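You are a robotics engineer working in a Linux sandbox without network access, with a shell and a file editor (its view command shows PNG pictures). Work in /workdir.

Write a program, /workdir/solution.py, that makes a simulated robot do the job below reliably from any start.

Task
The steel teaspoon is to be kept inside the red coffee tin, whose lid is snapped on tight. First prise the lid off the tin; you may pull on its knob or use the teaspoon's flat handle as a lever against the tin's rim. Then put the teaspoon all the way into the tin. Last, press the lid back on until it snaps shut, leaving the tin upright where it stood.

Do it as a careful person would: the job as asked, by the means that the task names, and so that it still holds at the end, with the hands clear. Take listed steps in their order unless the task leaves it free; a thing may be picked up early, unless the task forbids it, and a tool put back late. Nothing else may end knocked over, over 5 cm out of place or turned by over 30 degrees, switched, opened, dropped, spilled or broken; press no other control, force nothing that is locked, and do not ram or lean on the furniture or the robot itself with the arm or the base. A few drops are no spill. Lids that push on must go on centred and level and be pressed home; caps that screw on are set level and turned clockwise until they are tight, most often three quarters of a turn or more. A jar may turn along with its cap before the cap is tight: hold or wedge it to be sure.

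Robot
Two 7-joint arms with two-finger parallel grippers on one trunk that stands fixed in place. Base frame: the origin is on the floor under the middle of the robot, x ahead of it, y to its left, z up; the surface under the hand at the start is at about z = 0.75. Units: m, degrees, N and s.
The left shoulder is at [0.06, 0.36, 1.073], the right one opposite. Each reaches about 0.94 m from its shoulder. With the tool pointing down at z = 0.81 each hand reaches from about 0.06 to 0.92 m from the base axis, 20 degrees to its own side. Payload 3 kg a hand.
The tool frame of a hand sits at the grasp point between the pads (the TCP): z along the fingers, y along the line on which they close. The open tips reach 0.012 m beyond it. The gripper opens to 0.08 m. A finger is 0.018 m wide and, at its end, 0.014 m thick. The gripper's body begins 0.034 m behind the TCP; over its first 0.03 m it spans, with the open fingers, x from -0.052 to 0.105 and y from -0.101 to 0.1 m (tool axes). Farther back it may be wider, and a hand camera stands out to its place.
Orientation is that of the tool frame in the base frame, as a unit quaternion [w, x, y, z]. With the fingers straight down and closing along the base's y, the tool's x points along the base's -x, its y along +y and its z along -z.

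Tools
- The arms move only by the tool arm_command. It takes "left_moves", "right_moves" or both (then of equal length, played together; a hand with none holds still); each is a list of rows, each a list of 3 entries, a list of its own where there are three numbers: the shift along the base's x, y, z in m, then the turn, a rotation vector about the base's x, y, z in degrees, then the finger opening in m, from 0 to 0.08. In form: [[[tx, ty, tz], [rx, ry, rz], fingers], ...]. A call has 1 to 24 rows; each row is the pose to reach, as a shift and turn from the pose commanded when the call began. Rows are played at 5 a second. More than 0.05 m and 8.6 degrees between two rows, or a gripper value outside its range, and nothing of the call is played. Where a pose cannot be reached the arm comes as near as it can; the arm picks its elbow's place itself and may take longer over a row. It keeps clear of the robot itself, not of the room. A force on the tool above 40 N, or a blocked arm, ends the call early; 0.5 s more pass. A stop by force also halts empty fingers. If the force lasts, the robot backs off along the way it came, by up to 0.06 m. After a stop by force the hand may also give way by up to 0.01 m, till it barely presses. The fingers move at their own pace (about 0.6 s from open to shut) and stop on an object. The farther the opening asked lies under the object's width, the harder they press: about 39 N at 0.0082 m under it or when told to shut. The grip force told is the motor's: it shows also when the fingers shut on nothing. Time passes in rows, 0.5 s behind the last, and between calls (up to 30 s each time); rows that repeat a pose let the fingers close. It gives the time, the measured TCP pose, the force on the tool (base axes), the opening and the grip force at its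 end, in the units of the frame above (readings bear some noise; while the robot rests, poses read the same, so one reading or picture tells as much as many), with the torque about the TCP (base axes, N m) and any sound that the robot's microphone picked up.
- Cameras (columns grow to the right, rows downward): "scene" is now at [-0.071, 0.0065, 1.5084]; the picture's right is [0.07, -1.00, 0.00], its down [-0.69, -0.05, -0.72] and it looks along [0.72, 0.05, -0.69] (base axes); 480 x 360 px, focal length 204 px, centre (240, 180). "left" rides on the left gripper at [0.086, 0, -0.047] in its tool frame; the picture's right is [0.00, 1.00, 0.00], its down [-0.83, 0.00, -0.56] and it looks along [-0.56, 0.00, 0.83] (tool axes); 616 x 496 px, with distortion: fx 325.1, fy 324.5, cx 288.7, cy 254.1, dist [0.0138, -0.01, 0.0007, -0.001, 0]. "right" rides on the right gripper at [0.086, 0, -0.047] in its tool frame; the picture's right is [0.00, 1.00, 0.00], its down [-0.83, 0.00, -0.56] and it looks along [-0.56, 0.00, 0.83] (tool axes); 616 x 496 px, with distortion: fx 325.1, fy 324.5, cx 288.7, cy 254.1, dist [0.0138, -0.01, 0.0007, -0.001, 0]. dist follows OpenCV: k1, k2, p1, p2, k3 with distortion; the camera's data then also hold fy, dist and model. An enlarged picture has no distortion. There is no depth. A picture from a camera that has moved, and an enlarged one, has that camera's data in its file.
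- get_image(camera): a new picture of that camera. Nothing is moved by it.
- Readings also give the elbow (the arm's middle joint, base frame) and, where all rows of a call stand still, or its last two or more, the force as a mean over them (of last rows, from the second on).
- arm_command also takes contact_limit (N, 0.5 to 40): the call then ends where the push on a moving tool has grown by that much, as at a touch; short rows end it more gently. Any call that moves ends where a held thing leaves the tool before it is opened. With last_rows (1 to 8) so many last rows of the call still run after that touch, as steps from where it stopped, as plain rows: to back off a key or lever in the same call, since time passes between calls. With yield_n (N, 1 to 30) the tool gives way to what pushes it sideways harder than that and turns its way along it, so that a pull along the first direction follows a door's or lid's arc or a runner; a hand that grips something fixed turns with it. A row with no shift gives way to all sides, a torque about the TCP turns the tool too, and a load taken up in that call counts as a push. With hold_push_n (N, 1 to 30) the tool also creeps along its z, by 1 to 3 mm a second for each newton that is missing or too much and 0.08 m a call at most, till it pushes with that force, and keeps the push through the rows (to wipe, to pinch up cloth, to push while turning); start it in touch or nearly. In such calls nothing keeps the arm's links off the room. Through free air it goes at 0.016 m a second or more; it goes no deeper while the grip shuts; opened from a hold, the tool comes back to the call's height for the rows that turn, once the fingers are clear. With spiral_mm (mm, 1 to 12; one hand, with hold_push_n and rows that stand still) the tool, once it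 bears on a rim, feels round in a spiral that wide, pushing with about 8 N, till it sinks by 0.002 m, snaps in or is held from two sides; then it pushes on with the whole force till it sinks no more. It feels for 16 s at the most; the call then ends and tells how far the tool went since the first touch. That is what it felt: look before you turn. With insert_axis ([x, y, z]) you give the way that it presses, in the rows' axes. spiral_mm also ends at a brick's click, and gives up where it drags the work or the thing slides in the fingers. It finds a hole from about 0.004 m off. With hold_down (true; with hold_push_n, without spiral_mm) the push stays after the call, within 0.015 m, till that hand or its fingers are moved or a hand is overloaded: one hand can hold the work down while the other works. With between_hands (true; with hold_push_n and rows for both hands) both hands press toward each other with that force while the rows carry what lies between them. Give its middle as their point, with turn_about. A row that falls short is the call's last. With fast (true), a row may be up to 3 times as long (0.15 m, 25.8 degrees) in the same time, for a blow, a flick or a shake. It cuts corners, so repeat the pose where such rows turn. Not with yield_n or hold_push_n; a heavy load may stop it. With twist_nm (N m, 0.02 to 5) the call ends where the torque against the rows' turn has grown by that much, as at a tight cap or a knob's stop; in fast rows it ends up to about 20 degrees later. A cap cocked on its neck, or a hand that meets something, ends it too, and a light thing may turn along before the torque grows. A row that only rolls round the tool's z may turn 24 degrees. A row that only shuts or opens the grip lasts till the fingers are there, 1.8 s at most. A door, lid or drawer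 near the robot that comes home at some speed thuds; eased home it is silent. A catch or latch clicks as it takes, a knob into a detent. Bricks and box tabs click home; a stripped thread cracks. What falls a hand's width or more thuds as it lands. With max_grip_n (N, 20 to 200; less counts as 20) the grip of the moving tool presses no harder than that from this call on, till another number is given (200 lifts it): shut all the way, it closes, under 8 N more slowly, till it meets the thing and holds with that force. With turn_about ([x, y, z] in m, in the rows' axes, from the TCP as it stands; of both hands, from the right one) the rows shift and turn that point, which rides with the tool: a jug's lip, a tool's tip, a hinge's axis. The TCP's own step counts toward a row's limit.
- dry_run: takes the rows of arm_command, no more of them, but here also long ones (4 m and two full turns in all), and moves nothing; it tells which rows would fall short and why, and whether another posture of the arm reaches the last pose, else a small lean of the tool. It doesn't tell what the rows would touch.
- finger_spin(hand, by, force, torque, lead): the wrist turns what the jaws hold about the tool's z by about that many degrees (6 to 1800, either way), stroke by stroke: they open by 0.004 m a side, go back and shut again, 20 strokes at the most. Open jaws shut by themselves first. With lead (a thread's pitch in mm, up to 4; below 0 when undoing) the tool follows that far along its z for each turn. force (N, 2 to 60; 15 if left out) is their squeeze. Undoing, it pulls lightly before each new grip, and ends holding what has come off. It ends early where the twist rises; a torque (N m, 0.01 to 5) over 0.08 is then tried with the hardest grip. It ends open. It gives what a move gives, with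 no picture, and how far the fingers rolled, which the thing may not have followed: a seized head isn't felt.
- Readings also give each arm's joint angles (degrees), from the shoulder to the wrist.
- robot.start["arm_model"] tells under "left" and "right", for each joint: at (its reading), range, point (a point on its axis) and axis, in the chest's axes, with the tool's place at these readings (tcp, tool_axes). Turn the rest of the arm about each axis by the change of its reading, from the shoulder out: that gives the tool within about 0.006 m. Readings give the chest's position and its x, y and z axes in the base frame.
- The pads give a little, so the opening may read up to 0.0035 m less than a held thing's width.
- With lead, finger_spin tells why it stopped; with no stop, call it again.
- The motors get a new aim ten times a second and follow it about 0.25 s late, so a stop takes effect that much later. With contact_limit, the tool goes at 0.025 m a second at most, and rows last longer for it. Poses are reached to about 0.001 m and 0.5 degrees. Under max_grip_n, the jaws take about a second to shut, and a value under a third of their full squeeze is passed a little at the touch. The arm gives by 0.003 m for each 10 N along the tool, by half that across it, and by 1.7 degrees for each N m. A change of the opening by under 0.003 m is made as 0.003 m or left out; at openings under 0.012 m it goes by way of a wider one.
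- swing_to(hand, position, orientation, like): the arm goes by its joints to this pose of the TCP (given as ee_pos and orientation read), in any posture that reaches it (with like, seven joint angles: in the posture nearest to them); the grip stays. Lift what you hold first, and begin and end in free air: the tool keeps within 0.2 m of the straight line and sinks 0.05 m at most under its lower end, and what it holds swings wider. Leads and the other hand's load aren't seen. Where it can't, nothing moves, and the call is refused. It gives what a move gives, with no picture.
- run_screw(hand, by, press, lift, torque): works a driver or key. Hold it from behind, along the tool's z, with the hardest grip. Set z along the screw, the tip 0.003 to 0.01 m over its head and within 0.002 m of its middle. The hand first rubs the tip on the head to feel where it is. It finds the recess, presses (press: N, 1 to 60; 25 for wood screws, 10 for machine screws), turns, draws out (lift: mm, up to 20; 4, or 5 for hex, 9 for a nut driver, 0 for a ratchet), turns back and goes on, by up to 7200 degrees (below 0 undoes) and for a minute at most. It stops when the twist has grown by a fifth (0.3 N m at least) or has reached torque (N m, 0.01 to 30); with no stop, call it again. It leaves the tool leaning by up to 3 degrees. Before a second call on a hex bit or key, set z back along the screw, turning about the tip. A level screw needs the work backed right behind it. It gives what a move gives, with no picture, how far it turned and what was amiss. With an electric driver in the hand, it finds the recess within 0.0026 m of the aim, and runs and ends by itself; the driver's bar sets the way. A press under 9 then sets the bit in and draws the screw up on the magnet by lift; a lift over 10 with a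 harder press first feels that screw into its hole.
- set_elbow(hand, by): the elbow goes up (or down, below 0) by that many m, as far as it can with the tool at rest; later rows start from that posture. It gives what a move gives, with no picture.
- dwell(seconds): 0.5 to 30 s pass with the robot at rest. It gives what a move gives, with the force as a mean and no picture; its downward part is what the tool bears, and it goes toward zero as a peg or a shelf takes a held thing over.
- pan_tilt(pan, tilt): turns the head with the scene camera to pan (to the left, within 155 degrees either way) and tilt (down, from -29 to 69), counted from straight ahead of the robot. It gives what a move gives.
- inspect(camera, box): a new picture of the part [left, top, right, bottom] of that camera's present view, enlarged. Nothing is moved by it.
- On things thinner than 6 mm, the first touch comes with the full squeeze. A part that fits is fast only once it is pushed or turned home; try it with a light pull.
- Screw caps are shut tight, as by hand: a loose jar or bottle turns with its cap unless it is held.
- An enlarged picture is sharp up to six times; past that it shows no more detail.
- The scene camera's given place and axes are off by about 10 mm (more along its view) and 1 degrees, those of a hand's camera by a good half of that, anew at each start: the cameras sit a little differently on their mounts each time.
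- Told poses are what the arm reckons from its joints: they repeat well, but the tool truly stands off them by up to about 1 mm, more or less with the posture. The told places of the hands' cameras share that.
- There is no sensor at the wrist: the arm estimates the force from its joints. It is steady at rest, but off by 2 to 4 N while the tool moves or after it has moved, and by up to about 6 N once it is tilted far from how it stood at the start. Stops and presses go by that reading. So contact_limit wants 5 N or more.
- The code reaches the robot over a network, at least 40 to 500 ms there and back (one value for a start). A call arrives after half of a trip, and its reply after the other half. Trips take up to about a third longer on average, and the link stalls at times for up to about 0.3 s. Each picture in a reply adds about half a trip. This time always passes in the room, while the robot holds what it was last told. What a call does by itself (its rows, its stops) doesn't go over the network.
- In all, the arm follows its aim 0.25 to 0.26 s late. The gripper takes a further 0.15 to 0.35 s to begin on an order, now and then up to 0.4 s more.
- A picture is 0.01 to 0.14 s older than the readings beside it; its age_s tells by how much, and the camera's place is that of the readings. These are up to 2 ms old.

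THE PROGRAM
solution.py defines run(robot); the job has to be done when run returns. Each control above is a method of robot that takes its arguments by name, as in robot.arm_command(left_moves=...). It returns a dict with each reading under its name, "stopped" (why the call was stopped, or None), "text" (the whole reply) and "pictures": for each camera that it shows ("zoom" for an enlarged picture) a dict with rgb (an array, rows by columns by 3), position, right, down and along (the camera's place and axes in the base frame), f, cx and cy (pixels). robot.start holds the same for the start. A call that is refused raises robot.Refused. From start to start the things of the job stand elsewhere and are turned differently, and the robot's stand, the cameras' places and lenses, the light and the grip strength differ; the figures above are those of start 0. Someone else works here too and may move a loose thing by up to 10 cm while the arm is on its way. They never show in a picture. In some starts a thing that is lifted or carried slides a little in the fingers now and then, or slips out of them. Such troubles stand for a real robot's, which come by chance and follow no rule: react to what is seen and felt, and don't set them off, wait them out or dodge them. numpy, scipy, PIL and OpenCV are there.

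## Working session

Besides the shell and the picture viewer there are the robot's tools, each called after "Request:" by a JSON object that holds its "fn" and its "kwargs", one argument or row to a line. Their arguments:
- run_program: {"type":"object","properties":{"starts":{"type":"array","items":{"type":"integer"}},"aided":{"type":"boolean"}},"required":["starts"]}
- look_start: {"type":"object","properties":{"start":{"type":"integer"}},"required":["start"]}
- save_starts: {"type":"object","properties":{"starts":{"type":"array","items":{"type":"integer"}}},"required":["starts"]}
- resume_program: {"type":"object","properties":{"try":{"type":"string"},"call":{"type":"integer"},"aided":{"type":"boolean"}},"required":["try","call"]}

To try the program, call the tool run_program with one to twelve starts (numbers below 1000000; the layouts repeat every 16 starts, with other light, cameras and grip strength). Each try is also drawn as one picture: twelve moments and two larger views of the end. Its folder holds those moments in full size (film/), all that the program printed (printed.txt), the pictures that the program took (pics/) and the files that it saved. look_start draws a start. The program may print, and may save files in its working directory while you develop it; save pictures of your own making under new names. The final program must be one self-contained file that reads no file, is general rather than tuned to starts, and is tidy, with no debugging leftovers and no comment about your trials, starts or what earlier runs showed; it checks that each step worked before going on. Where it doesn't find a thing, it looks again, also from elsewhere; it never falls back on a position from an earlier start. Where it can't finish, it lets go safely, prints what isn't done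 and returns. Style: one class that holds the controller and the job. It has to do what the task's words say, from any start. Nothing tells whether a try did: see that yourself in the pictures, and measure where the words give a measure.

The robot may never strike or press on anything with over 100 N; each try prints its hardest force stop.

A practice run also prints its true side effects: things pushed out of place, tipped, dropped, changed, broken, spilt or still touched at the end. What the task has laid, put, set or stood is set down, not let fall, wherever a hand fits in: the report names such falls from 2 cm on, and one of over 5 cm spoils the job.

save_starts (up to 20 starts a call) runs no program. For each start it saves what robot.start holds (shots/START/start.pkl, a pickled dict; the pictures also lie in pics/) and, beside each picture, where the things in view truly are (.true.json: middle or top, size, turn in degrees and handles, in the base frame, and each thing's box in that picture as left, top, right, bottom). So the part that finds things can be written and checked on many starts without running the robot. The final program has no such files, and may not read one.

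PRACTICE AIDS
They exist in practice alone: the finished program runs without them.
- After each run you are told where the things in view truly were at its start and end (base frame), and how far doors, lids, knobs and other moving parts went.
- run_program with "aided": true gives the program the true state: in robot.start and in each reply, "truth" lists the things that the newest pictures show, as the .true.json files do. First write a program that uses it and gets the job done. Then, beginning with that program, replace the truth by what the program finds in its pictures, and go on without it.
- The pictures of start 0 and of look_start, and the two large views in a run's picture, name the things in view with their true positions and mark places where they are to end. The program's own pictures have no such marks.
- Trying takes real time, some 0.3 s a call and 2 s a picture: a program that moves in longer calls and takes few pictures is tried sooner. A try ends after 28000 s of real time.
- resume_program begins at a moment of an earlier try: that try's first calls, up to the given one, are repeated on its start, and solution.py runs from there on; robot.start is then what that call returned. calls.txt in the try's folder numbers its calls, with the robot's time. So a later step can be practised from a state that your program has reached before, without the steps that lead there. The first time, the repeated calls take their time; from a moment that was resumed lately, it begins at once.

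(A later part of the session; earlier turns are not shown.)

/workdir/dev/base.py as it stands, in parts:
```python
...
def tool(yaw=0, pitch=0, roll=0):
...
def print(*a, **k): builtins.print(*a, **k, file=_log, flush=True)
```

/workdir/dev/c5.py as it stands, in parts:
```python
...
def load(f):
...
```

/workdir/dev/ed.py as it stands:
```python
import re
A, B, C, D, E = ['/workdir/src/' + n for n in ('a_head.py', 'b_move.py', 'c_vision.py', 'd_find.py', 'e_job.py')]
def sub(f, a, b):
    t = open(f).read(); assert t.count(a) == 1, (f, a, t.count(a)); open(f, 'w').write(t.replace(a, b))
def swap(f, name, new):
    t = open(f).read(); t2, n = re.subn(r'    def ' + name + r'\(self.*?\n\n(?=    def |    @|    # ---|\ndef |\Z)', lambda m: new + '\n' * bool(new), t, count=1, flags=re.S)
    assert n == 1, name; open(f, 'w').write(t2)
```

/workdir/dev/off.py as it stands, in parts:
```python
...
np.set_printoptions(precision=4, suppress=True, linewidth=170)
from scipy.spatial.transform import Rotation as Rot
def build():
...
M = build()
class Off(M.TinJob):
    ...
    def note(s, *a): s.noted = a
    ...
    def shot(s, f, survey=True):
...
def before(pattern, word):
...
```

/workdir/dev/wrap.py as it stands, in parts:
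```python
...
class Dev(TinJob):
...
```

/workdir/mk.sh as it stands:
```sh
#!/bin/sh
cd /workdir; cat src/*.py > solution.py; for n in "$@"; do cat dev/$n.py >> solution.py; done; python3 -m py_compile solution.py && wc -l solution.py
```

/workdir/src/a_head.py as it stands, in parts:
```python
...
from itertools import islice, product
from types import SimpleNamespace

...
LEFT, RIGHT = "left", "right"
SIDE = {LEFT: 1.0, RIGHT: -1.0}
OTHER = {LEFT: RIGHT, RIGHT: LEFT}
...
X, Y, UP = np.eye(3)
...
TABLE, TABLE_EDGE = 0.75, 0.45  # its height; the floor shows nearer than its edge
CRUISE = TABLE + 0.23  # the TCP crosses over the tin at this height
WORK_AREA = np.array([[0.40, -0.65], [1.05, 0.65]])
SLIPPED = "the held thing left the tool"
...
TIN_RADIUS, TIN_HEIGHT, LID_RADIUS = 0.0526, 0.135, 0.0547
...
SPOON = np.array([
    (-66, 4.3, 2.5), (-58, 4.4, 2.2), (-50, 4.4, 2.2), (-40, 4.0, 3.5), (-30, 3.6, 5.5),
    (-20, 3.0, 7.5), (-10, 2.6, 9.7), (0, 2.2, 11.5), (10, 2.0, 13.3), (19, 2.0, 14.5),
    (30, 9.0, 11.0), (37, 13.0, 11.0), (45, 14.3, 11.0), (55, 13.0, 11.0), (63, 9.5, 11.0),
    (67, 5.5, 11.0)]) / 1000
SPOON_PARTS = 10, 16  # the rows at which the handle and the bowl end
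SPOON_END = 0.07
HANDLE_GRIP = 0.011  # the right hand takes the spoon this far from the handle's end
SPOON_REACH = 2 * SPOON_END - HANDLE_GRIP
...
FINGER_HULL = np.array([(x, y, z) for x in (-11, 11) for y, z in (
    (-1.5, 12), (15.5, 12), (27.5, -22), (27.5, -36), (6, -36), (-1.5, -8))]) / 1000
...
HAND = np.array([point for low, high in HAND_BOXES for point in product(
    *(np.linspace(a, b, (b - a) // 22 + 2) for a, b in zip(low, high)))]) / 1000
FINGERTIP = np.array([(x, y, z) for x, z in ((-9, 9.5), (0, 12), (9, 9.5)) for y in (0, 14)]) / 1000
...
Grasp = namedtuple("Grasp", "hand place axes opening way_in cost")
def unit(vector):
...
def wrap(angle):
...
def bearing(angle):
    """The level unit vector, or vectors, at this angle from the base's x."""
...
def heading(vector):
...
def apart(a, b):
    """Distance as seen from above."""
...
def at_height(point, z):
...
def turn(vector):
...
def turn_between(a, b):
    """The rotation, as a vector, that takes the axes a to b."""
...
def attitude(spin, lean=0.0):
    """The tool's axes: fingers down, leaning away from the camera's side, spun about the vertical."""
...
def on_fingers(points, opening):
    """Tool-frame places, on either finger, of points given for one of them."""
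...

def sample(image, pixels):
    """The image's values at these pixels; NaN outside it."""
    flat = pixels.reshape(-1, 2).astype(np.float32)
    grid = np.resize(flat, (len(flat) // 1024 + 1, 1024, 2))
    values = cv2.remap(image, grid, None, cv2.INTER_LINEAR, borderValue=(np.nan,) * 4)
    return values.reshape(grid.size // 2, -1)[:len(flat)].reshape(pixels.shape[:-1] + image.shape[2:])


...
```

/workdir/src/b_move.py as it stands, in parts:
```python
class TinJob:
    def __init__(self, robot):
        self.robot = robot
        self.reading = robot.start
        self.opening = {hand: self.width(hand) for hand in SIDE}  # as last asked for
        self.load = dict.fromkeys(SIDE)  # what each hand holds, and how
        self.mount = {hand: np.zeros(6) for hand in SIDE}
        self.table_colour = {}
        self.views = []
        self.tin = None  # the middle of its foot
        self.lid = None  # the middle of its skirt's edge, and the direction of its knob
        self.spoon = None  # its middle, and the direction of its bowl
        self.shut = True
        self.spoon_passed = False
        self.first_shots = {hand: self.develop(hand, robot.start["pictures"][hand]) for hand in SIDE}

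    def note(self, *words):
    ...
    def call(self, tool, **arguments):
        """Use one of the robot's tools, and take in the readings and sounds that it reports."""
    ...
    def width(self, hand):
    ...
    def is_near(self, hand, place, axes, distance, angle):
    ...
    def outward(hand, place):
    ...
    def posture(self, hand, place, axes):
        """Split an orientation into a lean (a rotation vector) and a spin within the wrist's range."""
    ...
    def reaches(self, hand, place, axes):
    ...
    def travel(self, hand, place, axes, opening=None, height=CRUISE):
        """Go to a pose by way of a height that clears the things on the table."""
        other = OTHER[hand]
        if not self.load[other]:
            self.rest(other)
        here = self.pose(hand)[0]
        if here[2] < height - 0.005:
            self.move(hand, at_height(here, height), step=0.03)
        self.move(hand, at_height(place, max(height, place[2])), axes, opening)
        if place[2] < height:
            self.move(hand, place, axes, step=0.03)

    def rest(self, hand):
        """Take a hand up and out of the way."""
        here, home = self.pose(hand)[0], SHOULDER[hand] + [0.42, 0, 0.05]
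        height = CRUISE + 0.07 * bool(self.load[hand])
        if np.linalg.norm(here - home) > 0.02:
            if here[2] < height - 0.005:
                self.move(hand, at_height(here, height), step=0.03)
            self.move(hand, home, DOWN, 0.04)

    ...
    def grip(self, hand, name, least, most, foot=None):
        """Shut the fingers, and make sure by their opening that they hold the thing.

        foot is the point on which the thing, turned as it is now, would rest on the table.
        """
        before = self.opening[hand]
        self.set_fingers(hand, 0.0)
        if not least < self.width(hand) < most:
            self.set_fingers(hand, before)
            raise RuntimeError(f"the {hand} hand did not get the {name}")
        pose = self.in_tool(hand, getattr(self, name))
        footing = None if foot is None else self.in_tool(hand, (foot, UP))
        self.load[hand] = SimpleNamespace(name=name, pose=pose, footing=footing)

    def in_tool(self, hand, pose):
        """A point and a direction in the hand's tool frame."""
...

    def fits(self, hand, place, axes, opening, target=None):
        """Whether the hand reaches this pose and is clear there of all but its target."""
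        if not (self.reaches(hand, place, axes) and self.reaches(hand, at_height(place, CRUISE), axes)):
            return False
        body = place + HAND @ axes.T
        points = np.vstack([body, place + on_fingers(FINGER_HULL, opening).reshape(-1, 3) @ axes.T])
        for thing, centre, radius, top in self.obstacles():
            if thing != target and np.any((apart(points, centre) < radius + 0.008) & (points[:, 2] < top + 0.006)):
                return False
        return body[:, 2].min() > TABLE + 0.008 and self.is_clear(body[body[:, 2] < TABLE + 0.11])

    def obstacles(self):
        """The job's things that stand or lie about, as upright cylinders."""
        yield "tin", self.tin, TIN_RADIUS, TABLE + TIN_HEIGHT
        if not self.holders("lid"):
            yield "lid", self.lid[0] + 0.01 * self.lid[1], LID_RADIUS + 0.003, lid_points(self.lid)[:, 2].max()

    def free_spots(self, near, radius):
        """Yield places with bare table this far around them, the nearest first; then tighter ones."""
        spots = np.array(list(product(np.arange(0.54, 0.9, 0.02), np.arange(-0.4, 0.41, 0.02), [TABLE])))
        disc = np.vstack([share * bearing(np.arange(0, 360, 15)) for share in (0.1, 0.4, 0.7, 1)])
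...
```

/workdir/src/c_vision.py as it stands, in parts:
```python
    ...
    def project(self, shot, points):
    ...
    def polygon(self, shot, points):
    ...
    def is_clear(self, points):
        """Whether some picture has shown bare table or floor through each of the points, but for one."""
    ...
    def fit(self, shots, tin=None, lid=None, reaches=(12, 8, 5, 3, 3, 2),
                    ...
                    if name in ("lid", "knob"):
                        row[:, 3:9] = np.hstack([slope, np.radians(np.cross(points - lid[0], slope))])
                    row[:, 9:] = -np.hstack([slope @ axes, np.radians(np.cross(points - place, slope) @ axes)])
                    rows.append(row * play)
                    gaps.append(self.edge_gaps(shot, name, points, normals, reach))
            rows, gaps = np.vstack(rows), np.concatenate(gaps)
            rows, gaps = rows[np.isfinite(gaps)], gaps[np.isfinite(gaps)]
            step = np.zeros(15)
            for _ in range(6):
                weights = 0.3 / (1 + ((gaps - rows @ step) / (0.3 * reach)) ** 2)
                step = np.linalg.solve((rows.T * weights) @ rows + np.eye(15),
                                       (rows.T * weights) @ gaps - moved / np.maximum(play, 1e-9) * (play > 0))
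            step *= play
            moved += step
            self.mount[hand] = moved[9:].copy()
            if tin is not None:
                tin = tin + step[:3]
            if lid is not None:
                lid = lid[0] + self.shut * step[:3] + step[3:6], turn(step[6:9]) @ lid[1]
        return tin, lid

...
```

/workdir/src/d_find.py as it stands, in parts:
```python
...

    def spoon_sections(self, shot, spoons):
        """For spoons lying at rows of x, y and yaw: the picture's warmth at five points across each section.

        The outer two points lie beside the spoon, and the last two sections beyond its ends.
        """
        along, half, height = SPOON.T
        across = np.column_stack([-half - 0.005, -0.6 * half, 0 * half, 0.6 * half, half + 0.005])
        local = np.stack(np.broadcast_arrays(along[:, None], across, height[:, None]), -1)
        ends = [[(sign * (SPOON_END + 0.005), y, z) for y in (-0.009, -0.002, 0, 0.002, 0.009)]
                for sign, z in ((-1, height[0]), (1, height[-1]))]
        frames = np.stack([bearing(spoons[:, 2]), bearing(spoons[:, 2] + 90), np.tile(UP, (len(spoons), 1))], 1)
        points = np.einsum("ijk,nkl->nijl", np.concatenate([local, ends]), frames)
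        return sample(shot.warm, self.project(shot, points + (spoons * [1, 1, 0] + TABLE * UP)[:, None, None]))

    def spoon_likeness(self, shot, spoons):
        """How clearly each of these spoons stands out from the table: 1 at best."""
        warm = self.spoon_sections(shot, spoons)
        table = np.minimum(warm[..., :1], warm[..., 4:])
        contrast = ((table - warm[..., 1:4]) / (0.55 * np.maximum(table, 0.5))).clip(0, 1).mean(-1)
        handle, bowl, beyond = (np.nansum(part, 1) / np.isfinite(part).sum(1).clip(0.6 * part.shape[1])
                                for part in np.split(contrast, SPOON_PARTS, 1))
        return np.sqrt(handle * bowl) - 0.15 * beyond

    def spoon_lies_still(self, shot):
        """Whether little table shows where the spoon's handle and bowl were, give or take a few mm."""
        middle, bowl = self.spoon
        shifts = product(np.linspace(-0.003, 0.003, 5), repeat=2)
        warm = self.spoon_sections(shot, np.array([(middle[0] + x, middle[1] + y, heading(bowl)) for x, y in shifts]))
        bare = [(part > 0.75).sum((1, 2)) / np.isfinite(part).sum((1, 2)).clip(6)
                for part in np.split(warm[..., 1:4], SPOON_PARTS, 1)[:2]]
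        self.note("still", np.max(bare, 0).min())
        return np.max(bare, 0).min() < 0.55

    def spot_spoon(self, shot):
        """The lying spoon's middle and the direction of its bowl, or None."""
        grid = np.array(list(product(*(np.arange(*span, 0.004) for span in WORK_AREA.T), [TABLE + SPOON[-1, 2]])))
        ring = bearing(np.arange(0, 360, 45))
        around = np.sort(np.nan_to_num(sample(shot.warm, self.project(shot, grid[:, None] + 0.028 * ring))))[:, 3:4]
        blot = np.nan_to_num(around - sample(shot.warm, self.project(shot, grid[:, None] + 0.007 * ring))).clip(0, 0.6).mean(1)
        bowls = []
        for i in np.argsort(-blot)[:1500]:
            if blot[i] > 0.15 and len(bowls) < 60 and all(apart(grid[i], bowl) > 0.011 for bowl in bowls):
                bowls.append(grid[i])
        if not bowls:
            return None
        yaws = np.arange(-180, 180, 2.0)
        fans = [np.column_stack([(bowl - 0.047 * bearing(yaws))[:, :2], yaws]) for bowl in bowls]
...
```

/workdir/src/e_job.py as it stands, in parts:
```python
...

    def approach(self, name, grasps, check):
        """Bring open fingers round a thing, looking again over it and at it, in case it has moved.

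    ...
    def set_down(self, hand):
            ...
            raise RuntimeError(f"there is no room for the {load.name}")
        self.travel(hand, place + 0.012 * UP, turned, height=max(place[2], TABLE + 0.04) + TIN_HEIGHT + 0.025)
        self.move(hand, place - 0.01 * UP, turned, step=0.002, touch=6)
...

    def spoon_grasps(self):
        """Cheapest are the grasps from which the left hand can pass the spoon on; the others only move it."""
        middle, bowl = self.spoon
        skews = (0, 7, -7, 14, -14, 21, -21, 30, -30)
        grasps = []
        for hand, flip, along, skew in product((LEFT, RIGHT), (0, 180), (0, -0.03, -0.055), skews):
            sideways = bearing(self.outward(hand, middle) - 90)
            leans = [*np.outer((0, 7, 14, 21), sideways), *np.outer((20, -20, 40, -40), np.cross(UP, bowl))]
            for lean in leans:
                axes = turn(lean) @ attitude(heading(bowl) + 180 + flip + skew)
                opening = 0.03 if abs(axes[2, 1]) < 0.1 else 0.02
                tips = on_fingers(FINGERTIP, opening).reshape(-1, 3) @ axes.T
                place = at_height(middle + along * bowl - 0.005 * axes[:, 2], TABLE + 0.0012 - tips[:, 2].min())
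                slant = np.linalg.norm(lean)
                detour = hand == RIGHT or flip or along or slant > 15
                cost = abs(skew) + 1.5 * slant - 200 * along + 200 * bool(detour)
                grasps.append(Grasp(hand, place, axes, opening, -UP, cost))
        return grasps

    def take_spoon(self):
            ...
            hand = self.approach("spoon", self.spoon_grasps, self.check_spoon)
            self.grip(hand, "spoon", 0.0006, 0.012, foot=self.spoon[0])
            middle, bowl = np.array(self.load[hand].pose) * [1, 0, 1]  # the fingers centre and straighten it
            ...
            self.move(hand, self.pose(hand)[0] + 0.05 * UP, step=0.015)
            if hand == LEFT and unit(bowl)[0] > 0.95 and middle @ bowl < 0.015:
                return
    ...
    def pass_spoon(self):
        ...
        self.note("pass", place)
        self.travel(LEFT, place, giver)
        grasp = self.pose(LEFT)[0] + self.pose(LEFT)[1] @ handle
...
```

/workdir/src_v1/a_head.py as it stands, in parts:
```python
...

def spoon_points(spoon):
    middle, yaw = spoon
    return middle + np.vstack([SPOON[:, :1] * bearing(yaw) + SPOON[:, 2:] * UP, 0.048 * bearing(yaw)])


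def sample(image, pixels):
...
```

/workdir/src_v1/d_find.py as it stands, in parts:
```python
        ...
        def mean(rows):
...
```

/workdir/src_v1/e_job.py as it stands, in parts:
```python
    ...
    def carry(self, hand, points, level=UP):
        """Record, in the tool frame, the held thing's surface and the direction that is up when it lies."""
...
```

```bash
cd /workdir/dev && cp -r ../src ../src_v2 && cat > e1.py <<'EOF'
from ed import *
sub(A, 'SPOON_END = 0.07\n', 'SPOON_END, SPOON_MID = 0.07, 0.0078  # half its length and half its height\n')
sub(A, 'from scipy.spatial.transform', 'from scipy.ndimage import maximum_filter1d\nfrom scipy.spatial.transform')
sub(A, '''def sample(image, pixels):''', '''def spoon_points(spoon):
    return spoon[0] + np.outer(np.linspace(-SPOON_END, SPOON_END, 9), spoon[1])


def sample(image, pixels):''')
swap(D, 'spoon_sections', '''    def spoon_sections(self, shot, spoons):
        """The picture's warmth at five points across each section of these lying spoons.

        A spoon is a row of x, y, yaw and side (-1 if it lies upside down). The outer two points lie
        beside the spoon, and the last two sections beyond its ends.
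        """
        along, half, height = SPOON.T
        across = np.column_stack([-half - 0.005, -0.6 * half, 0 * half, 0.6 * half, half + 0.005])
        local = np.stack(np.broadcast_arrays(along[:, None], across, height[:, None]), -1)
        ends = [[(sign * (SPOON_END + 0.005), y, z) for y in (-0.009, -0.002, 0, 0.002, 0.009)]
                for sign, z in ((-1, height[0]), (1, height[-1]))]
        x, y, yaw, side = spoons.T
        frames = np.stack([bearing(yaw), bearing(yaw + 90), np.outer(side, UP)], 1)
        points = (np.concatenate([local, ends]) - SPOON_MID * UP) @ frames[:, None]
        middles = np.column_stack([x, y, np.full(len(x), TABLE + SPOON_MID)])
        return sample(shot.warm, self.project(shot, points + middles[:, None, None]))
''')
sub(D, 'return np.sqrt(handle * bowl) - 0.15 * beyond', 'return np.sqrt(handle * bowl) - 0.15 * beyond - 0.03 * (spoons[:, 3] < 0)')
sub(D, '''        shifts = product(np.linspace(-0.003, 0.003, 5), repeat=2)
        warm = self.spoon_sections(shot, np.array([(middle[0] + x, middle[1] + y, heading(bowl)) for x, y in shifts]))
''', '''        xs, ys = middle[:2, None] + np.linspace(-0.003, 0.003, 5)
        warm = self.spoon_sections(shot, np.array(list(product(xs, ys, [heading(bowl)], (1, -1)))))
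''')
swap(D, 'spot_spoon', '''    def spoon_bowls(self, shot):
        """Places on the table where the picture shows a blot of about the size of the spoon's bowl."""
        grid = np.array(list(product(*(np.arange(*span, 0.004) for span in WORK_AREA.T), [TABLE + SPOON_MID])))
        grid = grid[apart(grid, shot.position) < 2.5 * (shot.position[2] - TABLE)]  # not at a grazing angle
        ring = bearing(np.arange(0, 360, 45))
        inside, around = (sample(shot.warm, self.project(shot, grid[:, None] + size * ring)) for size in (0.007, 0.028))
        blot = np.nan_to_num(np.sort(np.nan_to_num(around))[:, 3:4] - inside).clip(0, 0.6).mean(1)
        bowls = []
        for i in np.argsort(-blot)[:1500]:
            if blot[i] > 0.15 and len(bowls) < 60 and all(apart(grid[i], bowl) > 0.011 for bowl in bowls):
                bowls.append(grid[i])
        return bowls

    def spot_spoon(self, shot):
        """The lying spoon's middle and the direction of its bowl, or None."""
        def best_of(spoons):
            scores = self.spoon_likeness(shot, spoons)
            return scores.max(), spoons[scores.argmax()]

        def refined(spoon):
            for size in (4, 3, 2, 2, 1, 1, 1, 0.5, 0.5):
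                score, spoon = best_of(spoon + size * moves)
            return score, spoon

        moves = np.array(list(product((0, -0.001, 0.001), (0, -0.001, 0.001), (0, -1, 1), [0])))
        yaws = np.arange(-180, 180, 2.0)
        fan = np.column_stack([-0.047 * bearing(yaws)[:, :2], yaws, 0 * yaws])
        guesses = [best_of(fan + [x, y, 0, side]) for x, y, _ in self.spoon_bowls(shot) for side in (1, -1)]
        finalists = [refined(spoon) for _, spoon in sorted(guesses, key=itemgetter(0))[-10:]]
        score, spoon = max(finalists, key=itemgetter(0), default=(0, None))
        self.note("spoon", score, spoon)
        if score < 0.75:
            return None
        middle, bowl, ring = at_height(spoon, TABLE), bearing(spoon[2]), bearing(np.arange(0, 360, 45))
        outline = middle + SPOON_MID * UP + np.vstack([-0.066 * bowl + 0.012 * ring, 0.05 * bowl + 0.026 * ring])
        cv2.fillConvexPoly(shot.bare, self.polygon(shot, outline).astype(np.int32), 1)  # too low to be in the way
        return middle, bowl
''')
sub(A, 'from types import', 'from operator import itemgetter\nfrom types import')
EOF
python3 e1.py && cat > t9.py <<'EOF'
from off import *
J = Off()
for f in before(sys.argv[1], 'spoon'):
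    try: sh = J.shot(f)
    except Exception as e: print(f, e); continue
    T = sh.truth['teaspoon']; t = np.array(T['centre']); t[2] = .75
    if sh.hand == 'right' and f.endswith(('002.png', '004.png')): continue
    J.spoon = None; J.noted = None; t0 = time.time()
    r = J.spot_spoon(sh); sc = J.noted; dt = time.time() - t0
    J.spoon = (t, M.bearing(float(T['yaw']))); J.spoon_lies_still(sh); a = J.noted[1]
    bs = []
    for d in (0.04 * J.spoon[1], -0.04 * J.spoon[1], 0.02 * np.cross(M.UP, J.spoon[1])):
        J.spoon = (t + d, J.spoon[1]); J.spoon_lies_still(sh); bs.append(J.noted[1])
    s = sc[2]
    print(f.split('/')[-2][2:], f[-7:-4], f'z={sh.tool[0][2]:.2f} tilt {T["tilt"]}', f'{sc[1]:.2f}', *([] if s is None else [((s[:2] - t[:2]) * 1000).round(), round(M.wrap(s[2] - T['yaw'])), int(s[3])]), f'still {a:.2f}', np.round(bs, 2), f'{dt:.1f}s')
EOF
python3 t9.py '01[24]_*'
```

```text
2_start16 003 z=1.12 tilt 0 0.95 [13. -5.] 2 1 still 0.33 [1.   0.29 1.  ] 0.3s
2_start16 011 z=1.09 tilt 0 0.97 [4. 0.] 2 1 still 0.00 [0.72 0.4  1.  ] 0.3s
2_start16 012 z=0.84 tilt 0 1.00 [ 2. -1.] 2 1 still 0.00 [0.75 0.44 1.  ] 0.2s
2_start16 013 z=0.76 tilt 0 0.98 [ 3. -2.] 0 1 still 0.00 [0.78 0.33 0.78] 0.1s
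2_start17 003 z=1.12 tilt 0 0.49 [8. 5.] 6 -1 still 0.00 [0.67 0.22 0.61] 0.3s
2_start17 011 z=1.09 tilt 0 0.98 [ 1. -2.] 0 1 still 0.00 [0.06 0.44 1.  ] 0.3s
2_start17 012 z=0.84 tilt 0 0.98 [2. 0.] 1 1 still 0.03 [0.83 0.44 1.  ] 0.2s
2_start17 013 z=0.76 tilt 0 1.00 [ 2. -1.] 0 1 still 0.00 [0.78 0.33 0.89] 0.1s
2_start18 003 z=1.12 tilt 0 0.78 [-8. -3.] 2 1 still 0.77 [0.94 0.8  0.9 ] 0.3s
2_start18 011 z=1.09 tilt 0 0.96 [0. 2.] 2 1 still 0.00 [0.83 0.5  1.  ] 0.3s
2_start18 012 z=0.84 tilt 0 0.98 [-2.  3.] 2 1 still 0.00 [0.56 0.5  1.  ] 0.2s
2_start18 013 z=0.76 tilt 0 0.71 [-1.  0.] 179 -1 still 0.00 [0.   0.5  0.67] 0.1s
2_start18 015 z=1.09 tilt 0 0.96 [1. 2.] 2 1 still 0.00 [0.83 0.5  1.  ] 0.4s
2_start18 016 z=0.84 tilt 0 0.98 [-1.  3.] 2 1 still 0.00 [0.56 0.5  1.  ] 0.2s
2_start18 017 z=0.76 tilt 0 0.67 [ 4. -4.] -176 1 still 0.00 [0.   0.53 0.67] 0.1s
2_start18 019 z=1.09 tilt 0 0.96 [0. 2.] 2 1 still 0.00 [0.83 0.5  1.  ] 0.4s
2_start18 020 z=0.84 tilt 0 0.98 [-1.  3.] 2 1 still 0.00 [0.56 0.5  1.  ] 0.2s
2_start18 021 z=0.76 tilt 0 0.67 [ 5. -4.] -176 1 still 0.00 [0.   0.5  0.67] 0.1s
2_start18 023 z=1.09 tilt 0 0.98 [-0.  3.] 2 1 still 0.00 [0.83 0.5  1.  ] 0.4s
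2_start18 024 z=0.84 tilt 0 0.98 [-1.  2.] 2 1 still 0.00 [0.56 0.5  1.  ] 0.2s
2_start18 025 z=0.76 tilt 0 0.68 [ 0. -1.] 180 -1 still 0.00 [0.  0.5 0.5] 0.1s
2_start18 027 z=1.09 tilt 0 0.97 [0. 2.] 2 1 still 0.00 [0.83 0.5  1.  ] 0.4s
2_start18 028 z=0.84 tilt 0 0.98 [-2.  3.] 2 1 still 0.00 [0.56 0.5  1.  ] 0.2s
2_start18 029 z=0.76 tilt 0 0.72 [-0. -1.] 180 -1 still 0.00 [0.   0.5  0.67] 0.1s
2_start18 031 z=1.09 tilt 0 0.97 [-0.  2.] 2 1 still 0.00 [0.83 0.5  1.  ] 0.4s
2_start18 032 z=0.84 tilt 0 0.98 [-1.  2.] 2 1 still 0.00 [0.56 0.5  1.  ] 0.2s
2_start18 033 z=0.76 tilt 0 0.66 [-0.  1.] -177 -1 still 0.00 [0.   0.5  0.67] 0.1s
2_start18 035 z=1.09 tilt 0 0.96 [0. 3.] 2 1 still 0.00 [0.83 0.5  1.  ] 0.3s
2_start18 036 z=0.84 tilt 0 0.99 [-1.  3.] 2 1 still 0.00 [0.56 0.5  1.  ] 0.2s
2_start18 037 z=0.76 tilt 0 0.72 [-1.  0.] 179 -1 still 0.00 [0.   0.5  0.67] 0.1s
2_start18 039 z=1.09 tilt 0 0.97 [1. 2.] 2 1 still 0.00 [0.83 0.5  1.  ] 0.3s
2_start18 040 z=0.84 tilt 0 0.98 [-1.  3.] 2 1 still 0.00 [0.56 0.5  1.  ] 0.2s
2_start18 041 z=0.76 tilt 0 0.70 [-0. -1.] 180 -1 still 0.00 [0.   0.5  0.67] 0.1s
2_start19 003 z=1.12 tilt 0 0.97 [-0. -1.] -2 1 still 0.00 [0.72 0.4  1.  ] 0.4s
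2_start19 015 z=1.09 tilt 0 0.97 [-2. -1.] 0 1 still 0.00 [0.78 0.23 0.83] 0.3s
2_start19 016 z=0.84 tilt 0 1.00 [ 4. -2.] 0 1 still 0.00 [0.11 0.5  1.  ] 0.3s
2_start19 017 z=0.76 tilt 0 1.00 [ 3. -2.] -1 1 still 0.00 [0.33 0.44 0.78] 0.1s
2_start20 003 z=1.12 tilt 0 0.81 [2. 9.] 0 1 still 0.40 [0.72 0.77 1.  ] 0.3s
2_start20 011 z=1.09 tilt 0 0.88 [ 1. -2.] -1 1 still 0.00 [0.1 0.4 0.9] 0.3s
2_start20 012 z=0.84 tilt 0 0.99 [-1.  1.] 0 1 still 0.00 [0.75 0.44 1.  ] 0.2s
2_start20 013 z=0.76 tilt 0 1.00 [-2. -2.] 0 1 still 0.00 [0.67 0.33 0.78] 0.1s
2_start21 003 z=1.12 tilt 0 0.97 [10. 16.] 0 1 still 0.47 [0.3  0.33 0.8 ] 0.4s
2_start21 011 z=1.09 tilt 0 0.99 [ 3. -1.] 1 1 still 0.00 [0.89 0.28 0.6 ] 0.4s
2_start21 012 z=0.84 tilt 0 0.99 [0. 1.] 2 1 still 0.00 [0.8  0.17 0.93] 0.2s
2_start21 013 z=0.76 tilt 0 0.74 [-0. -3.] 2 1 still 0.00 [0.67 0.   0.72] 0.1s
2_start21 015 z=1.09 tilt 0 0.99 [ 4. -1.] 1 1 still 0.00 [0.89 0.39 0.6 ] 0.4s
2_start21 016 z=0.84 tilt 0 0.99 [ 0. -0.] 2 1 still 0.00 [0.8  0.11 0.93] 0.2s
2_start21 017 z=0.76 tilt 0 0.75 [1. 2.] 1 1 still 0.00 [0.67 0.   0.72] 0.1s
2_start22 003 z=1.12 tilt 0 0.94 [2. 0.] 0 1 still 0.00 [0.83 0.5  1.  ] 0.4s
2_start22 011 z=1.09 tilt 0 0.94 [-0.  1.] 0 1 still 0.00 [0.67 0.43 0.7 ] 0.4s
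2_start22 012 z=0.84 tilt 0 1.00 [ 2. -1.] 1 1 still 0.00 [0.75 0.5  1.  ] 0.2s
2_start22 013 z=0.76 tilt 0 0.97 [-1. -4.] 1 1 still 0.00 [0.78 0.   0.78] 0.1s
2_start24 003 z=1.12 tilt 0 0.97 [-5. -5.] -1 1 still 0.11 [0.72 0.5  1.  ] 0.4s
2_start24 011 z=1.09 tilt 0 1.00 [ 2. -4.] 0 1 still 0.00 [0.67 0.43 1.  ] 0.4s
2_start24 012 z=0.84 tilt 0 1.00 [ 3. -0.] -1 1 still 0.00 [0.77 0.39 1.  ] 0.2s
2_start24 013 z=0.76 tilt 0 0.79 [2. 1.] 2 1 still 0.00 [0.67 0.47 0.78] 0.1s
4_start16 011 z=1.09 tilt 0 0.98 [5. 1.] 2 1 still 0.00 [0.67 0.4  1.  ] 0.4s
4_start16 012 z=0.84 tilt 4 1.00 [ 7. -9.] 2 1 still 0.00 [0.07 0.39 0.93] 0.2s
4_start16 013 z=0.84 tilt 13 0.84 [ 8. -6.] 4 1 still 0.03 [0.08 0.44 1.  ] 0.2s
4_start16 014 z=0.84 tilt 13 1.00 [ 3. -1.] 4 1 still 0.07 [0.67 0.44 1.  ] 0.3s
4_start23 012 z=1.09 tilt 0 0.85 [2. 1.] 0 1 still 0.00 [0.56 0.5  0.9 ] 0.4s
4_start23 013 z=0.84 tilt 0 0.98 [2. 2.] 0 1 still 0.00 [0.7 0.5 1. ] 0.2s
4_start26 011 z=1.09 tilt 0 1.00 [-1.  1.] 0 1 still 0.00 [0.83 0.4  0.78] 0.4s
4_start26 012 z=0.84 tilt 0 0.98 [-2. -0.] 1 1 still 0.00 [0.67 0.4  0.72] 0.2s
4_start26 014 z=1.09 tilt 0 1.00 [-1.  0.] 0 1 still 0.00 [0.83 0.4  0.72] 0.3s
4_start26 015 z=0.84 tilt 0 0.99 [-4.  0.] 2 1 still 0.00 [0.78 0.44 0.72] 0.2s
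4_start30 012 z=1.09 tilt 0 0.69 [ 1. -2.] 1 1 still 0.00 [0.5 0.4 0.6] 0.4s
4_start30 013 z=1.09 tilt 0 0.99 [ 2. -2.] 0 1 still 0.00 [0.75 0.4  0.5 ] 0.3s
4_start30 014 z=0.84 tilt 0 1.00 [ 1. -0.] 0 1 still 0.00 [0.67 0.44 1.  ] 0.2s
4_start30 016 z=1.09 tilt 176 0.94 [-0. -2.] 0 -1 still 0.00 [0.89 0.5  1.  ] 0.4s
4_start30 017 z=1.09 tilt 176 0.91 [ 0. -2.] 0 -1 still 0.00 [0.89 0.4  0.78] 0.4s
4_start30 018 z=0.84 tilt 176 0.84 [ 1. -1.] -1 -1 still 0.00 [0.   0.5  0.93] 0.2s
4_start30 019 z=1.09 tilt 176 0.50 [380. 280.] 152 -1 still 0.00 [1. 0. 0.] 0.3s
4_start30 020 z=1.09 tilt 176 0.87 [-0. -2.] 0 -1 still 0.00 [0.83 0.4  0.8 ] 0.3s
4_start30 021 z=0.84 tilt 176 0.83 [-2. -4.] 0 -1 still 0.00 [0.   0.48 0.9 ] 0.2s
4_start30 022 z=1.09 tilt 176 0.50 [379. 280.] 152 -1 still 0.00 [1. 0. 0.] 0.3s
4_start30 023 z=1.09 tilt 176 0.85 [-1. -2.] 0 -1 still 0.00 [0.83 0.4  0.8 ] 0.3s
4_start30 024 z=0.84 tilt 176 0.84 [-2. -2.] -1 -1 still 0.00 [0.   0.46 0.9 ] 0.2s
4_start30 025 z=1.09 tilt 176 0.55 [380. 280.] 152 -1 still 0.00 [1. 0. 0.] 0.4s
4_start30 026 z=1.09 tilt 176 0.87 [-1. -1.] 0 -1 still 0.00 [0.83 0.43 0.8 ] 0.3s
4_start30 027 z=0.84 tilt 176 0.82 [ 1. -1.] -1 -1 still 0.00 [0.  0.5 0.9] 0.2s
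4_start30 028 z=1.09 tilt 176 0.49 [375. 280.] 152 -1 still 0.00 [1. 0. 0.] 0.4s
4_start30 029 z=1.09 tilt 176 0.86 [-0. -2.] 0 -1 still 0.00 [0.83 0.43 0.8 ] 0.3s
4_start30 030 z=0.84 tilt 176 0.83 [ 1. -1.] -1 -1 still 0.00 [0.   0.48 0.9 ] 0.2s
4_start30 031 z=1.09 tilt 176 0.50 [374. 281.] 152 -1 still 0.00 [1. 0. 0.] 0.4s
4_start30 032 z=1.09 tilt 176 0.86 [-0. -2.] 0 -1 still 0.00 [0.83 0.4  0.8 ] 0.4s
4_start30 033 z=0.84 tilt 176 0.83 [-2. -3.] 0 -1 still 0.00 [0.  0.5 0.9] 0.2s
```

```bash
cd /workdir/dev && cat > t12.py <<'EOF'
from off import *
import off
src0 = ''.join(open(f).read() for f in sorted(glob.glob('/workdir/src/*.py')))
J = Off()
shots = [J.shot(f'/workdir/runs/014_start30/s{n:03d}.png') for n in (16, 17, 18, 20, 21, 24, 27, 34)]
for slope in (0, 0.035, 0.07):
  for dz in (-0.002, 0, 0.002):
    def sections(self, shot, spoons):
        along, half, height = M.SPOON.T
        across = np.column_stack([-half - 0.005, -0.6 * half, 0 * half, 0.6 * half, half + 0.005])
        local = np.stack(np.broadcast_arrays(along[:, None], across, height[:, None]), -1)
        ends = [[(sign * (M.SPOON_END + 0.005), y, z) for y in (-0.009, -0.002, 0, 0.002, 0.009)] for sign, z in ((-1, height[0]), (1, height[-1]))]
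        x, y, yaw, side = spoons.T
        frames = np.stack([M.bearing(yaw) + np.outer(slope * (side < 0), M.UP), M.bearing(yaw + 90), np.outer(side, M.UP)], 1)
        points = (np.concatenate([local, ends]) - M.SPOON_MID * M.UP) @ frames[:, None]
        middles = np.column_stack([x, y, M.TABLE + M.SPOON_MID + dz * (side < 0)])
        return M.sample(shot.warm, self.project(shot, points + middles[:, None, None]))
    Off.spoon_sections = sections
    out = []
    for sh in shots:
        J.spot_spoon(sh); out.append(J.noted[1])
    print(slope, dz, np.round(out, 2), J.noted[2])
EOF
python3 t12.py
```

```text
0 -0.002 [0.94 0.91 0.88 0.87 0.88 0.88 0.86 0.33] [ 0.5803  0.033  20.5     1.    ]
0 0 [0.94 0.91 0.84 0.87 0.83 0.84 0.82 0.36] [  0.6457   0.0375 165.      -1.    ]
0 0.002 [0.94 0.9  0.83 0.86 0.83 0.84 0.81 0.35] [  0.648    0.0397 170.5     -1.    ]
0.035 -0.002 [0.94 0.9  0.83 0.86 0.83 0.83 0.81 0.33] [ 0.5803  0.033  20.5     1.    ]
0.035 0 [0.94 0.89 0.82 0.85 0.82 0.83 0.8  0.37] [  0.6462   0.037  165.      -1.    ]
0.035 0.002 [0.93 0.89 0.79 0.84 0.78 0.79 0.76 0.34] [  0.644    0.0402 174.      -1.    ]
0.07 -0.002 [0.94 0.89 0.78 0.85 0.77 0.79 0.76 0.35] [  0.658   0.046 182.     -1.   ]
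0.07 0 [0.93 0.88 0.74 0.84 0.74 0.75 0.71 0.39] [  0.6457   0.037  165.      -1.    ]
0.07 0.002 [0.93 0.87 0.73 0.83 0.73 0.74 0.71 0.39] [  0.6445   0.0397 174.      -1.    ]
```

```bash
cd /workdir/dev && cat > e2.py <<'EOF'
from ed import *
sub(A, '0.07, 0.0078', '0.07, 0.007')
swap(B, 'move', '''    def line(self, hand, start, end, step):
        """Poses on the straight way from one pose to another, both included."""
        (lean, spin), (end_lean, end_spin) = self.posture(hand, *start), self.posture(hand, *end)
        sweep = np.linalg.norm(end_lean - lean) + abs(end_spin - spin)
        count = int(max(np.linalg.norm(end[0] - start[0]) / step, sweep / 8)) + 1
        return [(start[0] + t * (end[0] - start[0]),
                 turn(lean + t * (end_lean - lean)) @ attitude(spin + t * (end_spin - spin)))
                for t in np.linspace(0, 1, count + 1)]

    def follow(self, hand, poses, step, touch=None):
        """Go through poses in straight lines. With touch (N), stop on contact and tell whether there was one."""
        path = [self.pose(hand)]
        for pose in poses:
            path += self.line(hand, path[-1], pose, step)[1:]
        for first in range(0, len(path) - 1, 20):
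            start, start_axes = path[first]
            rows = [[(place - start).tolist(), turn_between(start_axes, axes).tolist(), self.opening[hand]]
                    for place, axes in path[first + 1:first + 21]]
            limit = {"contact_limit": touch} if touch else {}
            stopped = self.call("arm_command", **{hand + "_moves": rows}, **limit)["stopped"]
            if stopped and SLIPPED in stopped:  # late word of a slip that the fingers had shown already
                return self.follow(hand, poses, step, touch)
            if stopped and touch:
                return True
            if stopped:
                raise RuntimeError(f"the {hand} arm was stopped")
        if not self.is_near(hand, *poses[-1], 0.012, 5):
            raise RuntimeError(f"the {hand} hand fell short of its pose")
        return False

    def move(self, hand, place, axes=None, opening=None, step=0.04, touch=None):
        if opening is not None and not self.load[hand]:
            self.opening[hand] = opening
        return self.follow(hand, [(place, self.pose(hand)[1] if axes is None else axes)], step, touch)
''')
sub(B, '''        other = OTHER[hand]
        if not self.load[other]:
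            self.rest(other)
        here = self.pose(hand)[0]
''', '''        self.make_way(hand)
        here = self.pose(hand)[0]
''')
sub(B, '''    def rest(self, hand):
''', '''    def carry(self, hand, place, axes):
        """Take a load to a pose, no higher than it takes to clear what stands in the way."""
        def clear_height(at, turned):
            free = (z for z in np.arange(at[2], CRUISE, 0.02) if self.has_room(hand, at_height(at, z), turned, 0.03))
            return next(free, max(at[2], CRUISE))

        self.make_way(hand)
        line = self.line(hand, self.pose(hand), (place, axes), 0.03)
        heights = maximum_filter1d([clear_height(*pose) for pose in line], 3)
        heights = np.minimum(np.maximum.accumulate(heights), np.maximum.accumulate(heights[::-1])[::-1])
        self.follow(hand, [(at_height(at, z), turned) for (at, turned), z in zip(line, heights)] + line[-1:], 0.035)

    def make_way(self, hand):
        """Take the other hand away, unless it is holding something."""
        if not self.load[OTHER[hand]]:
            self.rest(OTHER[hand])

    def rest(self, hand):
''')
swap(B, 'fits', '''    def fits(self, hand, place, axes, opening, target=None):
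        """Whether the hand reaches this pose and has room there."""
        return (self.reaches(hand, place, axes) and self.reaches(hand, at_height(place, CRUISE), axes)
                and self.has_room(hand, place, axes, opening, target))

    def has_room(self, hand, place, axes, opening, target=None):
        """Whether the hand and its load are clear, in this pose, of all but the target."""
        body = place + HAND @ axes.T
        if body[:, 2].min() < TABLE + 0.008:
            return False
        if load := self.load[hand]:
            shape = {"lid": lid_points, "spoon": spoon_points}[load.name](load.pose)
            body = np.vstack([body, place + shape[:360:2] @ axes.T - 0.01 * UP])
        fingers = place + on_fingers(FINGER_HULL, opening).reshape(-1, 3) @ axes.T
        return not self.collides(np.vstack([body, fingers]), target) and self.is_clear(body[body[:, 2] < TABLE + 0.11])

    def collides(self, points, target=None):
        return any(np.any((apart(points, centre) < radius + 0.008) & (points[:, 2] < top + 0.006))
                   for thing, centre, radius, top in self.obstacles() if thing != target)
''')
sub(B, '''        self.spoon_passed = False
''', '''        self.spoon_passed = False
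        self.vain_grasps = []  # tried since a hand last got hold of something
''') if False else None
sub(A, '''        self.spoon_passed = False
''', '''        self.spoon_passed = False
        self.vain_grasps = []  # tried since a hand last got hold of something
''')
sub(B, '''        self.load[hand] = SimpleNamespace(name=name, pose=pose, footing=footing)
''', '''        self.load[hand] = SimpleNamespace(name=name, pose=pose, footing=footing)
        self.vain_grasps = []
''')
sub(E, '''        for _ in range(6):
            options = sorted(enumerate(grasps()), key=lambda option: option[1].cost)
            choice = next((i for i, grasp in options if grasp.cost < np.inf and self.fits(*grasp[:4], name)), None)
            if choice is None:
                raise RuntimeError(f"no hand gets at the {name}")
            hand, place, axes, opening, way_in, _ = dict(options)[choice]
''', '''        for _ in range(6):
            choice = self.choose_grasp(name, grasps())
            hand, place, axes, opening, way_in, _ = grasps()[choice]
''')
sub(E, '''    def approach(self, name, grasps, check):
''', '''    def choose_grasp(self, name, grasps):
        """The index of the cheapest grasp that fits; those like one that was tried in vain cost more."""
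        def cost(i):
            hand, place, axes = grasps[i][:3]
            return grasps[i].cost + 110 * sum(
                vain.hand == hand and apart(vain.place, place) < 0.015 and np.trace(vain.axes.T @ axes) > 2.5
                for vain in self.vain_grasps)

        for i in sorted(range(len(grasps)), key=cost):
            if grasps[i].cost < np.inf and self.fits(*grasps[i][:4], name):
                self.vain_grasps.append(grasps[i])
                return i
        raise RuntimeError(f"no hand gets at the {name}")

    def approach(self, name, grasps, check):
''')
swap(E, 'spoon_grasps', '''    def spoon_grasps(self):
        """Cheapest are the grasps from which the left hand can pass the spoon on; the others only move it."""
        middle, bowl = self.spoon
        slants = (0, 0), (7, 0), (14, 0), (21, 0), (0, 16), (0, -17), (0, -33)  # outward, and away from the camera
        grasps = []
        for hand, flip, skew, (lean, pitch) in product(SIDE, (0, 180), (0, 10, -10, 20, -20, 35, -35), slants):
            axes = turn(lean * bearing(self.outward(hand, middle) - 90)) @ attitude(heading(bowl) + 180 + flip + skew, pitch)
            for along, opening in (0, 0.03), (-0.03, 0.03), (-0.057, 0.03), (0.047, 0.046):
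                opening += 0.0003 * abs(skew)
                tips = on_fingers(FINGERTIP, opening).reshape(-1, 3) @ axes.T
                place = at_height(middle + along * bowl - 0.005 * axes[:, 2], TABLE + 0.0012 - tips[:, 2].min())
                cost = abs(skew) + 1.5 * lean + abs(pitch) + 200 * abs(along)
                cost += 200 * (hand == RIGHT or any((flip, along, pitch)) or lean > 15)
                straightened = bearing(heading(bowl) + skew)
                if skew and self.collides(spoon_points((middle + along * (bowl - straightened), straightened))):
                    cost += 100
                grasps.append(Grasp(hand, place, axes, opening, -UP, cost))
        return grasps
''')
sub(E, 'self.grip(hand, "spoon", 0.0006, 0.012, foot=self.spoon[0])', 'self.grip(hand, "spoon", 0.0006, self.width(hand) - 0.01, foot=self.spoon[0])')
sub(E, 'unit(bowl)[0] > 0.95 and middle @ bowl < 0.015', 'unit(bowl)[0] > 0.965 and abs(middle @ bowl) < 0.015')
sub(E, 'self.travel(LEFT, place, giver)', 'self.carry(LEFT, place, giver)')
sub(E, 'self.travel(hand, place + 0.012 * UP, turned, height=max(place[2], TABLE + 0.04) + TIN_HEIGHT + 0.025)', 'self.carry(hand, place + 0.012 * UP, turned)')
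EOF
python3 e2.py && cd .. && ./mk.sh wrap && grep -n "self.move(" src/*.py | grep -v "place\|pose\|at_height\|home\|grasp\|tip_at"; cat > dev/t13.py <<'EOF'
from off import *
J = Off(); J.is_clear = lambda p: True
rng = np.random.default_rng(0)
res = []
t0 = time.time()
for n in range(int(sys.argv[1])):
    J.tin = np.array([rng.uniform(.63, .86), rng.uniform(-.18, 0), .75])
    J.lid = (J.tin + [-.12, -.2, 0], M.UP)
    while 1:
        mid = J.tin + rng.uniform(0.05, 0.2) * M.bearing(rng.uniform(0, 360)); b = M.bearing(rng.uniform(0, 360))
        P = M.spoon_points((mid, b))
        gap = M.apart(P, J.tin).min() - M.TIN_RADIUS
        if gap > 0.008 and M.apart(P, J.lid[0]).min() > 0.063 and mid[0] > 0.48: break
    J.spoon = (mid, b); J.vain_grasps = []
    G = J.spoon_grasps()
    try: g = G[J.choose_grasp('spoon', G)]; c = g.cost
    except RuntimeError: c = -1
    res.append((M.apart(mid, J.tin), gap, c, mid[0]))
res = np.array(res); print(time.time() - t0)
for lo, hi in ((0, .08), (.08, .1), (.1, .12), (.12, .14), (.14, .17), (.17, .2)):
    r = res[(res[:, 0] > lo) & (res[:, 0] <= hi)]
    print(lo, hi, len(r), 'none', (r[:, 2] < 0).sum(), 'direct', ((r[:, 2] >= 0) & (r[:, 2] < 200)).sum(), 'swing', (r[:, 2] > 300).sum(), r[r[:, 2] < 0][:, 3].round(2))
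EOF
cd dev && python3 t13.py 200
```

```text
Traceback (most recent call last):
  File "/workdir/dev/e2.py", line 89, in <module>
    sub(A, '''        self.spoon_passed = False
    ~~~^^^^^^^^^^^^^^^^^^^^^^^^^^^^^^^^^^^^^^^^
  File "/workdir/dev/ed.py", line 4, in sub
    t = open(f).read(); assert t.count(a) == 1, (f, a, t.count(a)); open(f, 'w').write(t.replace(a, b))
                               ^^^^^^^^^^^^^^^
AssertionError: ('/workdir/src/a_head.py', '        self.spoon_passed = False\n', 0)
bash: dev/t13.py: No such file or directory
bash: cd: dev: No such file or directory
```

```bash
cd /workdir/dev && cp ../src_v2/*.py ../src/ && python3 e1.py && python3 - <<'EOF'
t = open('e2.py').read()
i = t.index("sub(B, '''        self.spoon_passed = False"); j = t.index("sub(A, '''        self.spoon_passed = False")
t = t[:i] + t[j:].replace("sub(A, '''        self.spoon_passed", "sub(B, '''        self.spoon_passed", 1)
open('e2.py', 'w').write(t)
EOF
python3 e2.py; cd /workdir; ./mk.sh wrap; cat > /workdir/dev/t13.py <<'EOF'
from off import *
J = Off(); J.is_clear = lambda p: True
rng = np.random.default_rng(0)
res = []
t0 = time.time()
for n in range(int(sys.argv[1])):
    J.tin = np.array([rng.uniform(.63, .86), rng.uniform(-.18, 0), .75])
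    J.lid = (J.tin + [-.12, -.2, 0], M.UP)
    while 1:
        mid = J.tin + rng.uniform(0.05, 0.2) * M.bearing(rng.uniform(0, 360)); b = M.bearing(rng.uniform(0, 360))
        P = M.spoon_points((mid, b))
        gap = M.apart(P, J.tin).min() - M.TIN_RADIUS
        if gap > 0.008 and M.apart(P, J.lid[0]).min() > 0.063 and mid[0] > 0.48: break
    J.spoon = (mid, b); J.vain_grasps = []
    G = J.spoon_grasps()
    try: g = G[J.choose_grasp('spoon', G)]; c = g.cost
    except RuntimeError: c = -1
    res.append((M.apart(mid, J.tin), gap, c, mid[0]))
res = np.array(res); print(time.time() - t0)
for lo, hi in ((0, .08), (.08, .1), (.1, .12), (.12, .14), (.14, .17), (.17, .2)):
    r = res[(res[:, 0] > lo) & (res[:, 0] <= hi)]
    print(lo, hi, len(r), 'none', (r[:, 2] < 0).sum(), 'direct', ((r[:, 2] >= 0) & (r[:, 2] < 200)).sum(), 'swing', (r[:, 2] > 300).sum(), r[r[:, 2] < 0][:, 3].round(2))
EOF
cd /workdir/dev && python3 t13.py 200
```

```text
1184 solution.py
40.22740817070007
0 0.08 13 none 12 direct 0 swing 1 [0.76 0.82 0.82 0.76 0.82 0.7  0.74 0.75 0.83 0.75 0.72 0.79]
0.08 0.1 15 none 7 direct 0 swing 2 [0.62 0.83 0.56 0.81 0.76 0.81 0.71]
0.1 0.12 25 none 5 direct 2 swing 0 [0.89 0.89 0.93 0.86 0.91]
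0.12 0.14 40 none 9 direct 9 swing 0 [0.9  0.81 0.93 0.87 0.74 0.91 0.77 0.89 0.91]
0.14 0.17 66 none 16 direct 34 swing 0 [0.8  0.89 0.94 0.96 0.92 0.98 0.9  0.88 0.91 0.65 0.89 0.97 0.95 0.9  0.85 0.96]
0.17 0.2 41 none 11 direct 19 swing 0 [0.94 0.99 1.02 0.88 1.01 1.   1.04 0.87 0.97 0.98 0.89]
```

```bash
cd /workdir/dev && cat > t14.py <<'EOF'
from off import *
J = Off(); J.is_clear = lambda p: True
L = []
for n in range(16):
    T = {o['name']: o for o in json.load(open(f'/workdir/shots/{n}/pics/000_scene.true.json'))['things']}
    tin = M.at_height(T['red coffee tin']['centre'], .75); sp = M.at_height(T['teaspoon']['centre'], .75)
    L.append((tin, sp, T['teaspoon']['yaw']))
    if len(sys.argv) > 2: print(n, tin[:2], sp[:2], T['teaspoon']['yaw'], M.apart(tin, sp).round(3))
rng = np.random.default_rng(0)
res = []
t0 = time.time()
for n in range(int(sys.argv[1])):
    J.tin, sp, yaw = L[n % 16]
    J.lid = (J.tin + [-.12, -.2, 0], M.UP)
    while 1:
        mid = sp + rng.uniform(0.03, 0.1) * M.bearing(rng.uniform(0, 360)); b = M.bearing(rng.uniform(0, 360))
        P = M.spoon_points((mid, b))
        gap = M.apart(P, J.tin).min() - M.TIN_RADIUS
        if gap > 0.008 and M.apart(P, J.lid[0]).min() > 0.063 and mid[0] > 0.46: break
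    J.spoon = (mid, b); J.vain_grasps = []
    G = J.spoon_grasps()
    try: g = G[J.choose_grasp('spoon', G)]; c = g.cost
    except RuntimeError: c = -1; print(n % 16, mid[:2], round(M.heading(b)), 'gap', gap.round(3), 'd', M.apart(mid, J.tin).round(3))
    res.append((M.apart(mid, J.tin), gap, c, mid[0]))
r = np.array(res); print(time.time() - t0)
print(len(r), 'none', (r[:, 2] < 0).sum(), 'direct', ((r[:, 2] >= 0) & (r[:, 2] < 200)).sum(), 'swing', (r[:, 2] > 300).sum())
EOF
python3 t14.py 480 v
```

```text
0 [ 0.844 -0.033] [0.803 0.192] 145.0 0.229
1 [ 0.849 -0.125] [ 0.579 -0.048] 84.0 0.281
2 [ 0.77  -0.003] [0.559 0.118] 122.0 0.243
3 [ 0.687 -0.034] [0.638 0.092] -22.0 0.135
4 [ 0.776 -0.119] [0.591 0.087] 78.0 0.277
5 [ 0.857 -0.034] [0.558 0.044] -99.0 0.309
6 [ 0.821 -0.022] [0.544 0.136] 51.0 0.319
7 [ 0.674 -0.112] [0.652 0.106] 109.0 0.219
8 [ 0.795 -0.126] [0.759 0.201] -53.0 0.329
9 [ 0.84  -0.155] [0.625 0.001] -134.0 0.266
10 [ 0.819 -0.147] [0.56  0.041] -43.0 0.32
11 [ 0.697 -0.052] [0.508 0.042] 123.0 0.211
12 [ 0.634 -0.173] [0.559 0.148] -34.0 0.33
13 [ 0.755 -0.028] [0.633 0.073] -91.0 0.158
14 [ 0.758 -0.005] [0.698 0.17 ] 142.0 0.185
15 [ 0.639 -0.115] [0.513 0.065] 96.0 0.22
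3 [0.6431 0.0151] 40 gap 0.013 d 0.066
84.71854400634766
480 none 1 direct 463 swing 2
```

```bash
cd /workdir && cat > dev/resume.py <<'EOF'
class _Proxy:
    def __init__(s, robot):
        s.r = robot; s.start = dict(robot.dwell(seconds=0.5)); s.start['pictures'] = {}
        for h in SIDE:
            rep = robot.get_image(camera=h); s.start['pictures'][h] = rep['pictures'][h]
    def __getattr__(s, n): return getattr(s.r, n)
_init = Dev.__init__
def _init2(s, robot):
    _init(s, _Proxy(robot)); s.shut = False
    s.tin = np.array([0.757, -0.008, TABLE]); s.lid = np.array([0.58, -0.061, 0.787]), -UP
Dev.__init__ = _init2
EOF
./mk.sh wrap resume; sed -n 48,56p runs/014_start30/calls.txt | cut -c1-150
```

```text
1195 solution.py
48 94.4 s get_image
49 96.9 s arm_command
50 98.6 s arm_command
51 100.9 s arm_command
52 104.3 s arm_command
53 107.2 s arm_command
54 107.6 s get_image
55 111.3 s arm_command
56 114.6 s arm_command
```

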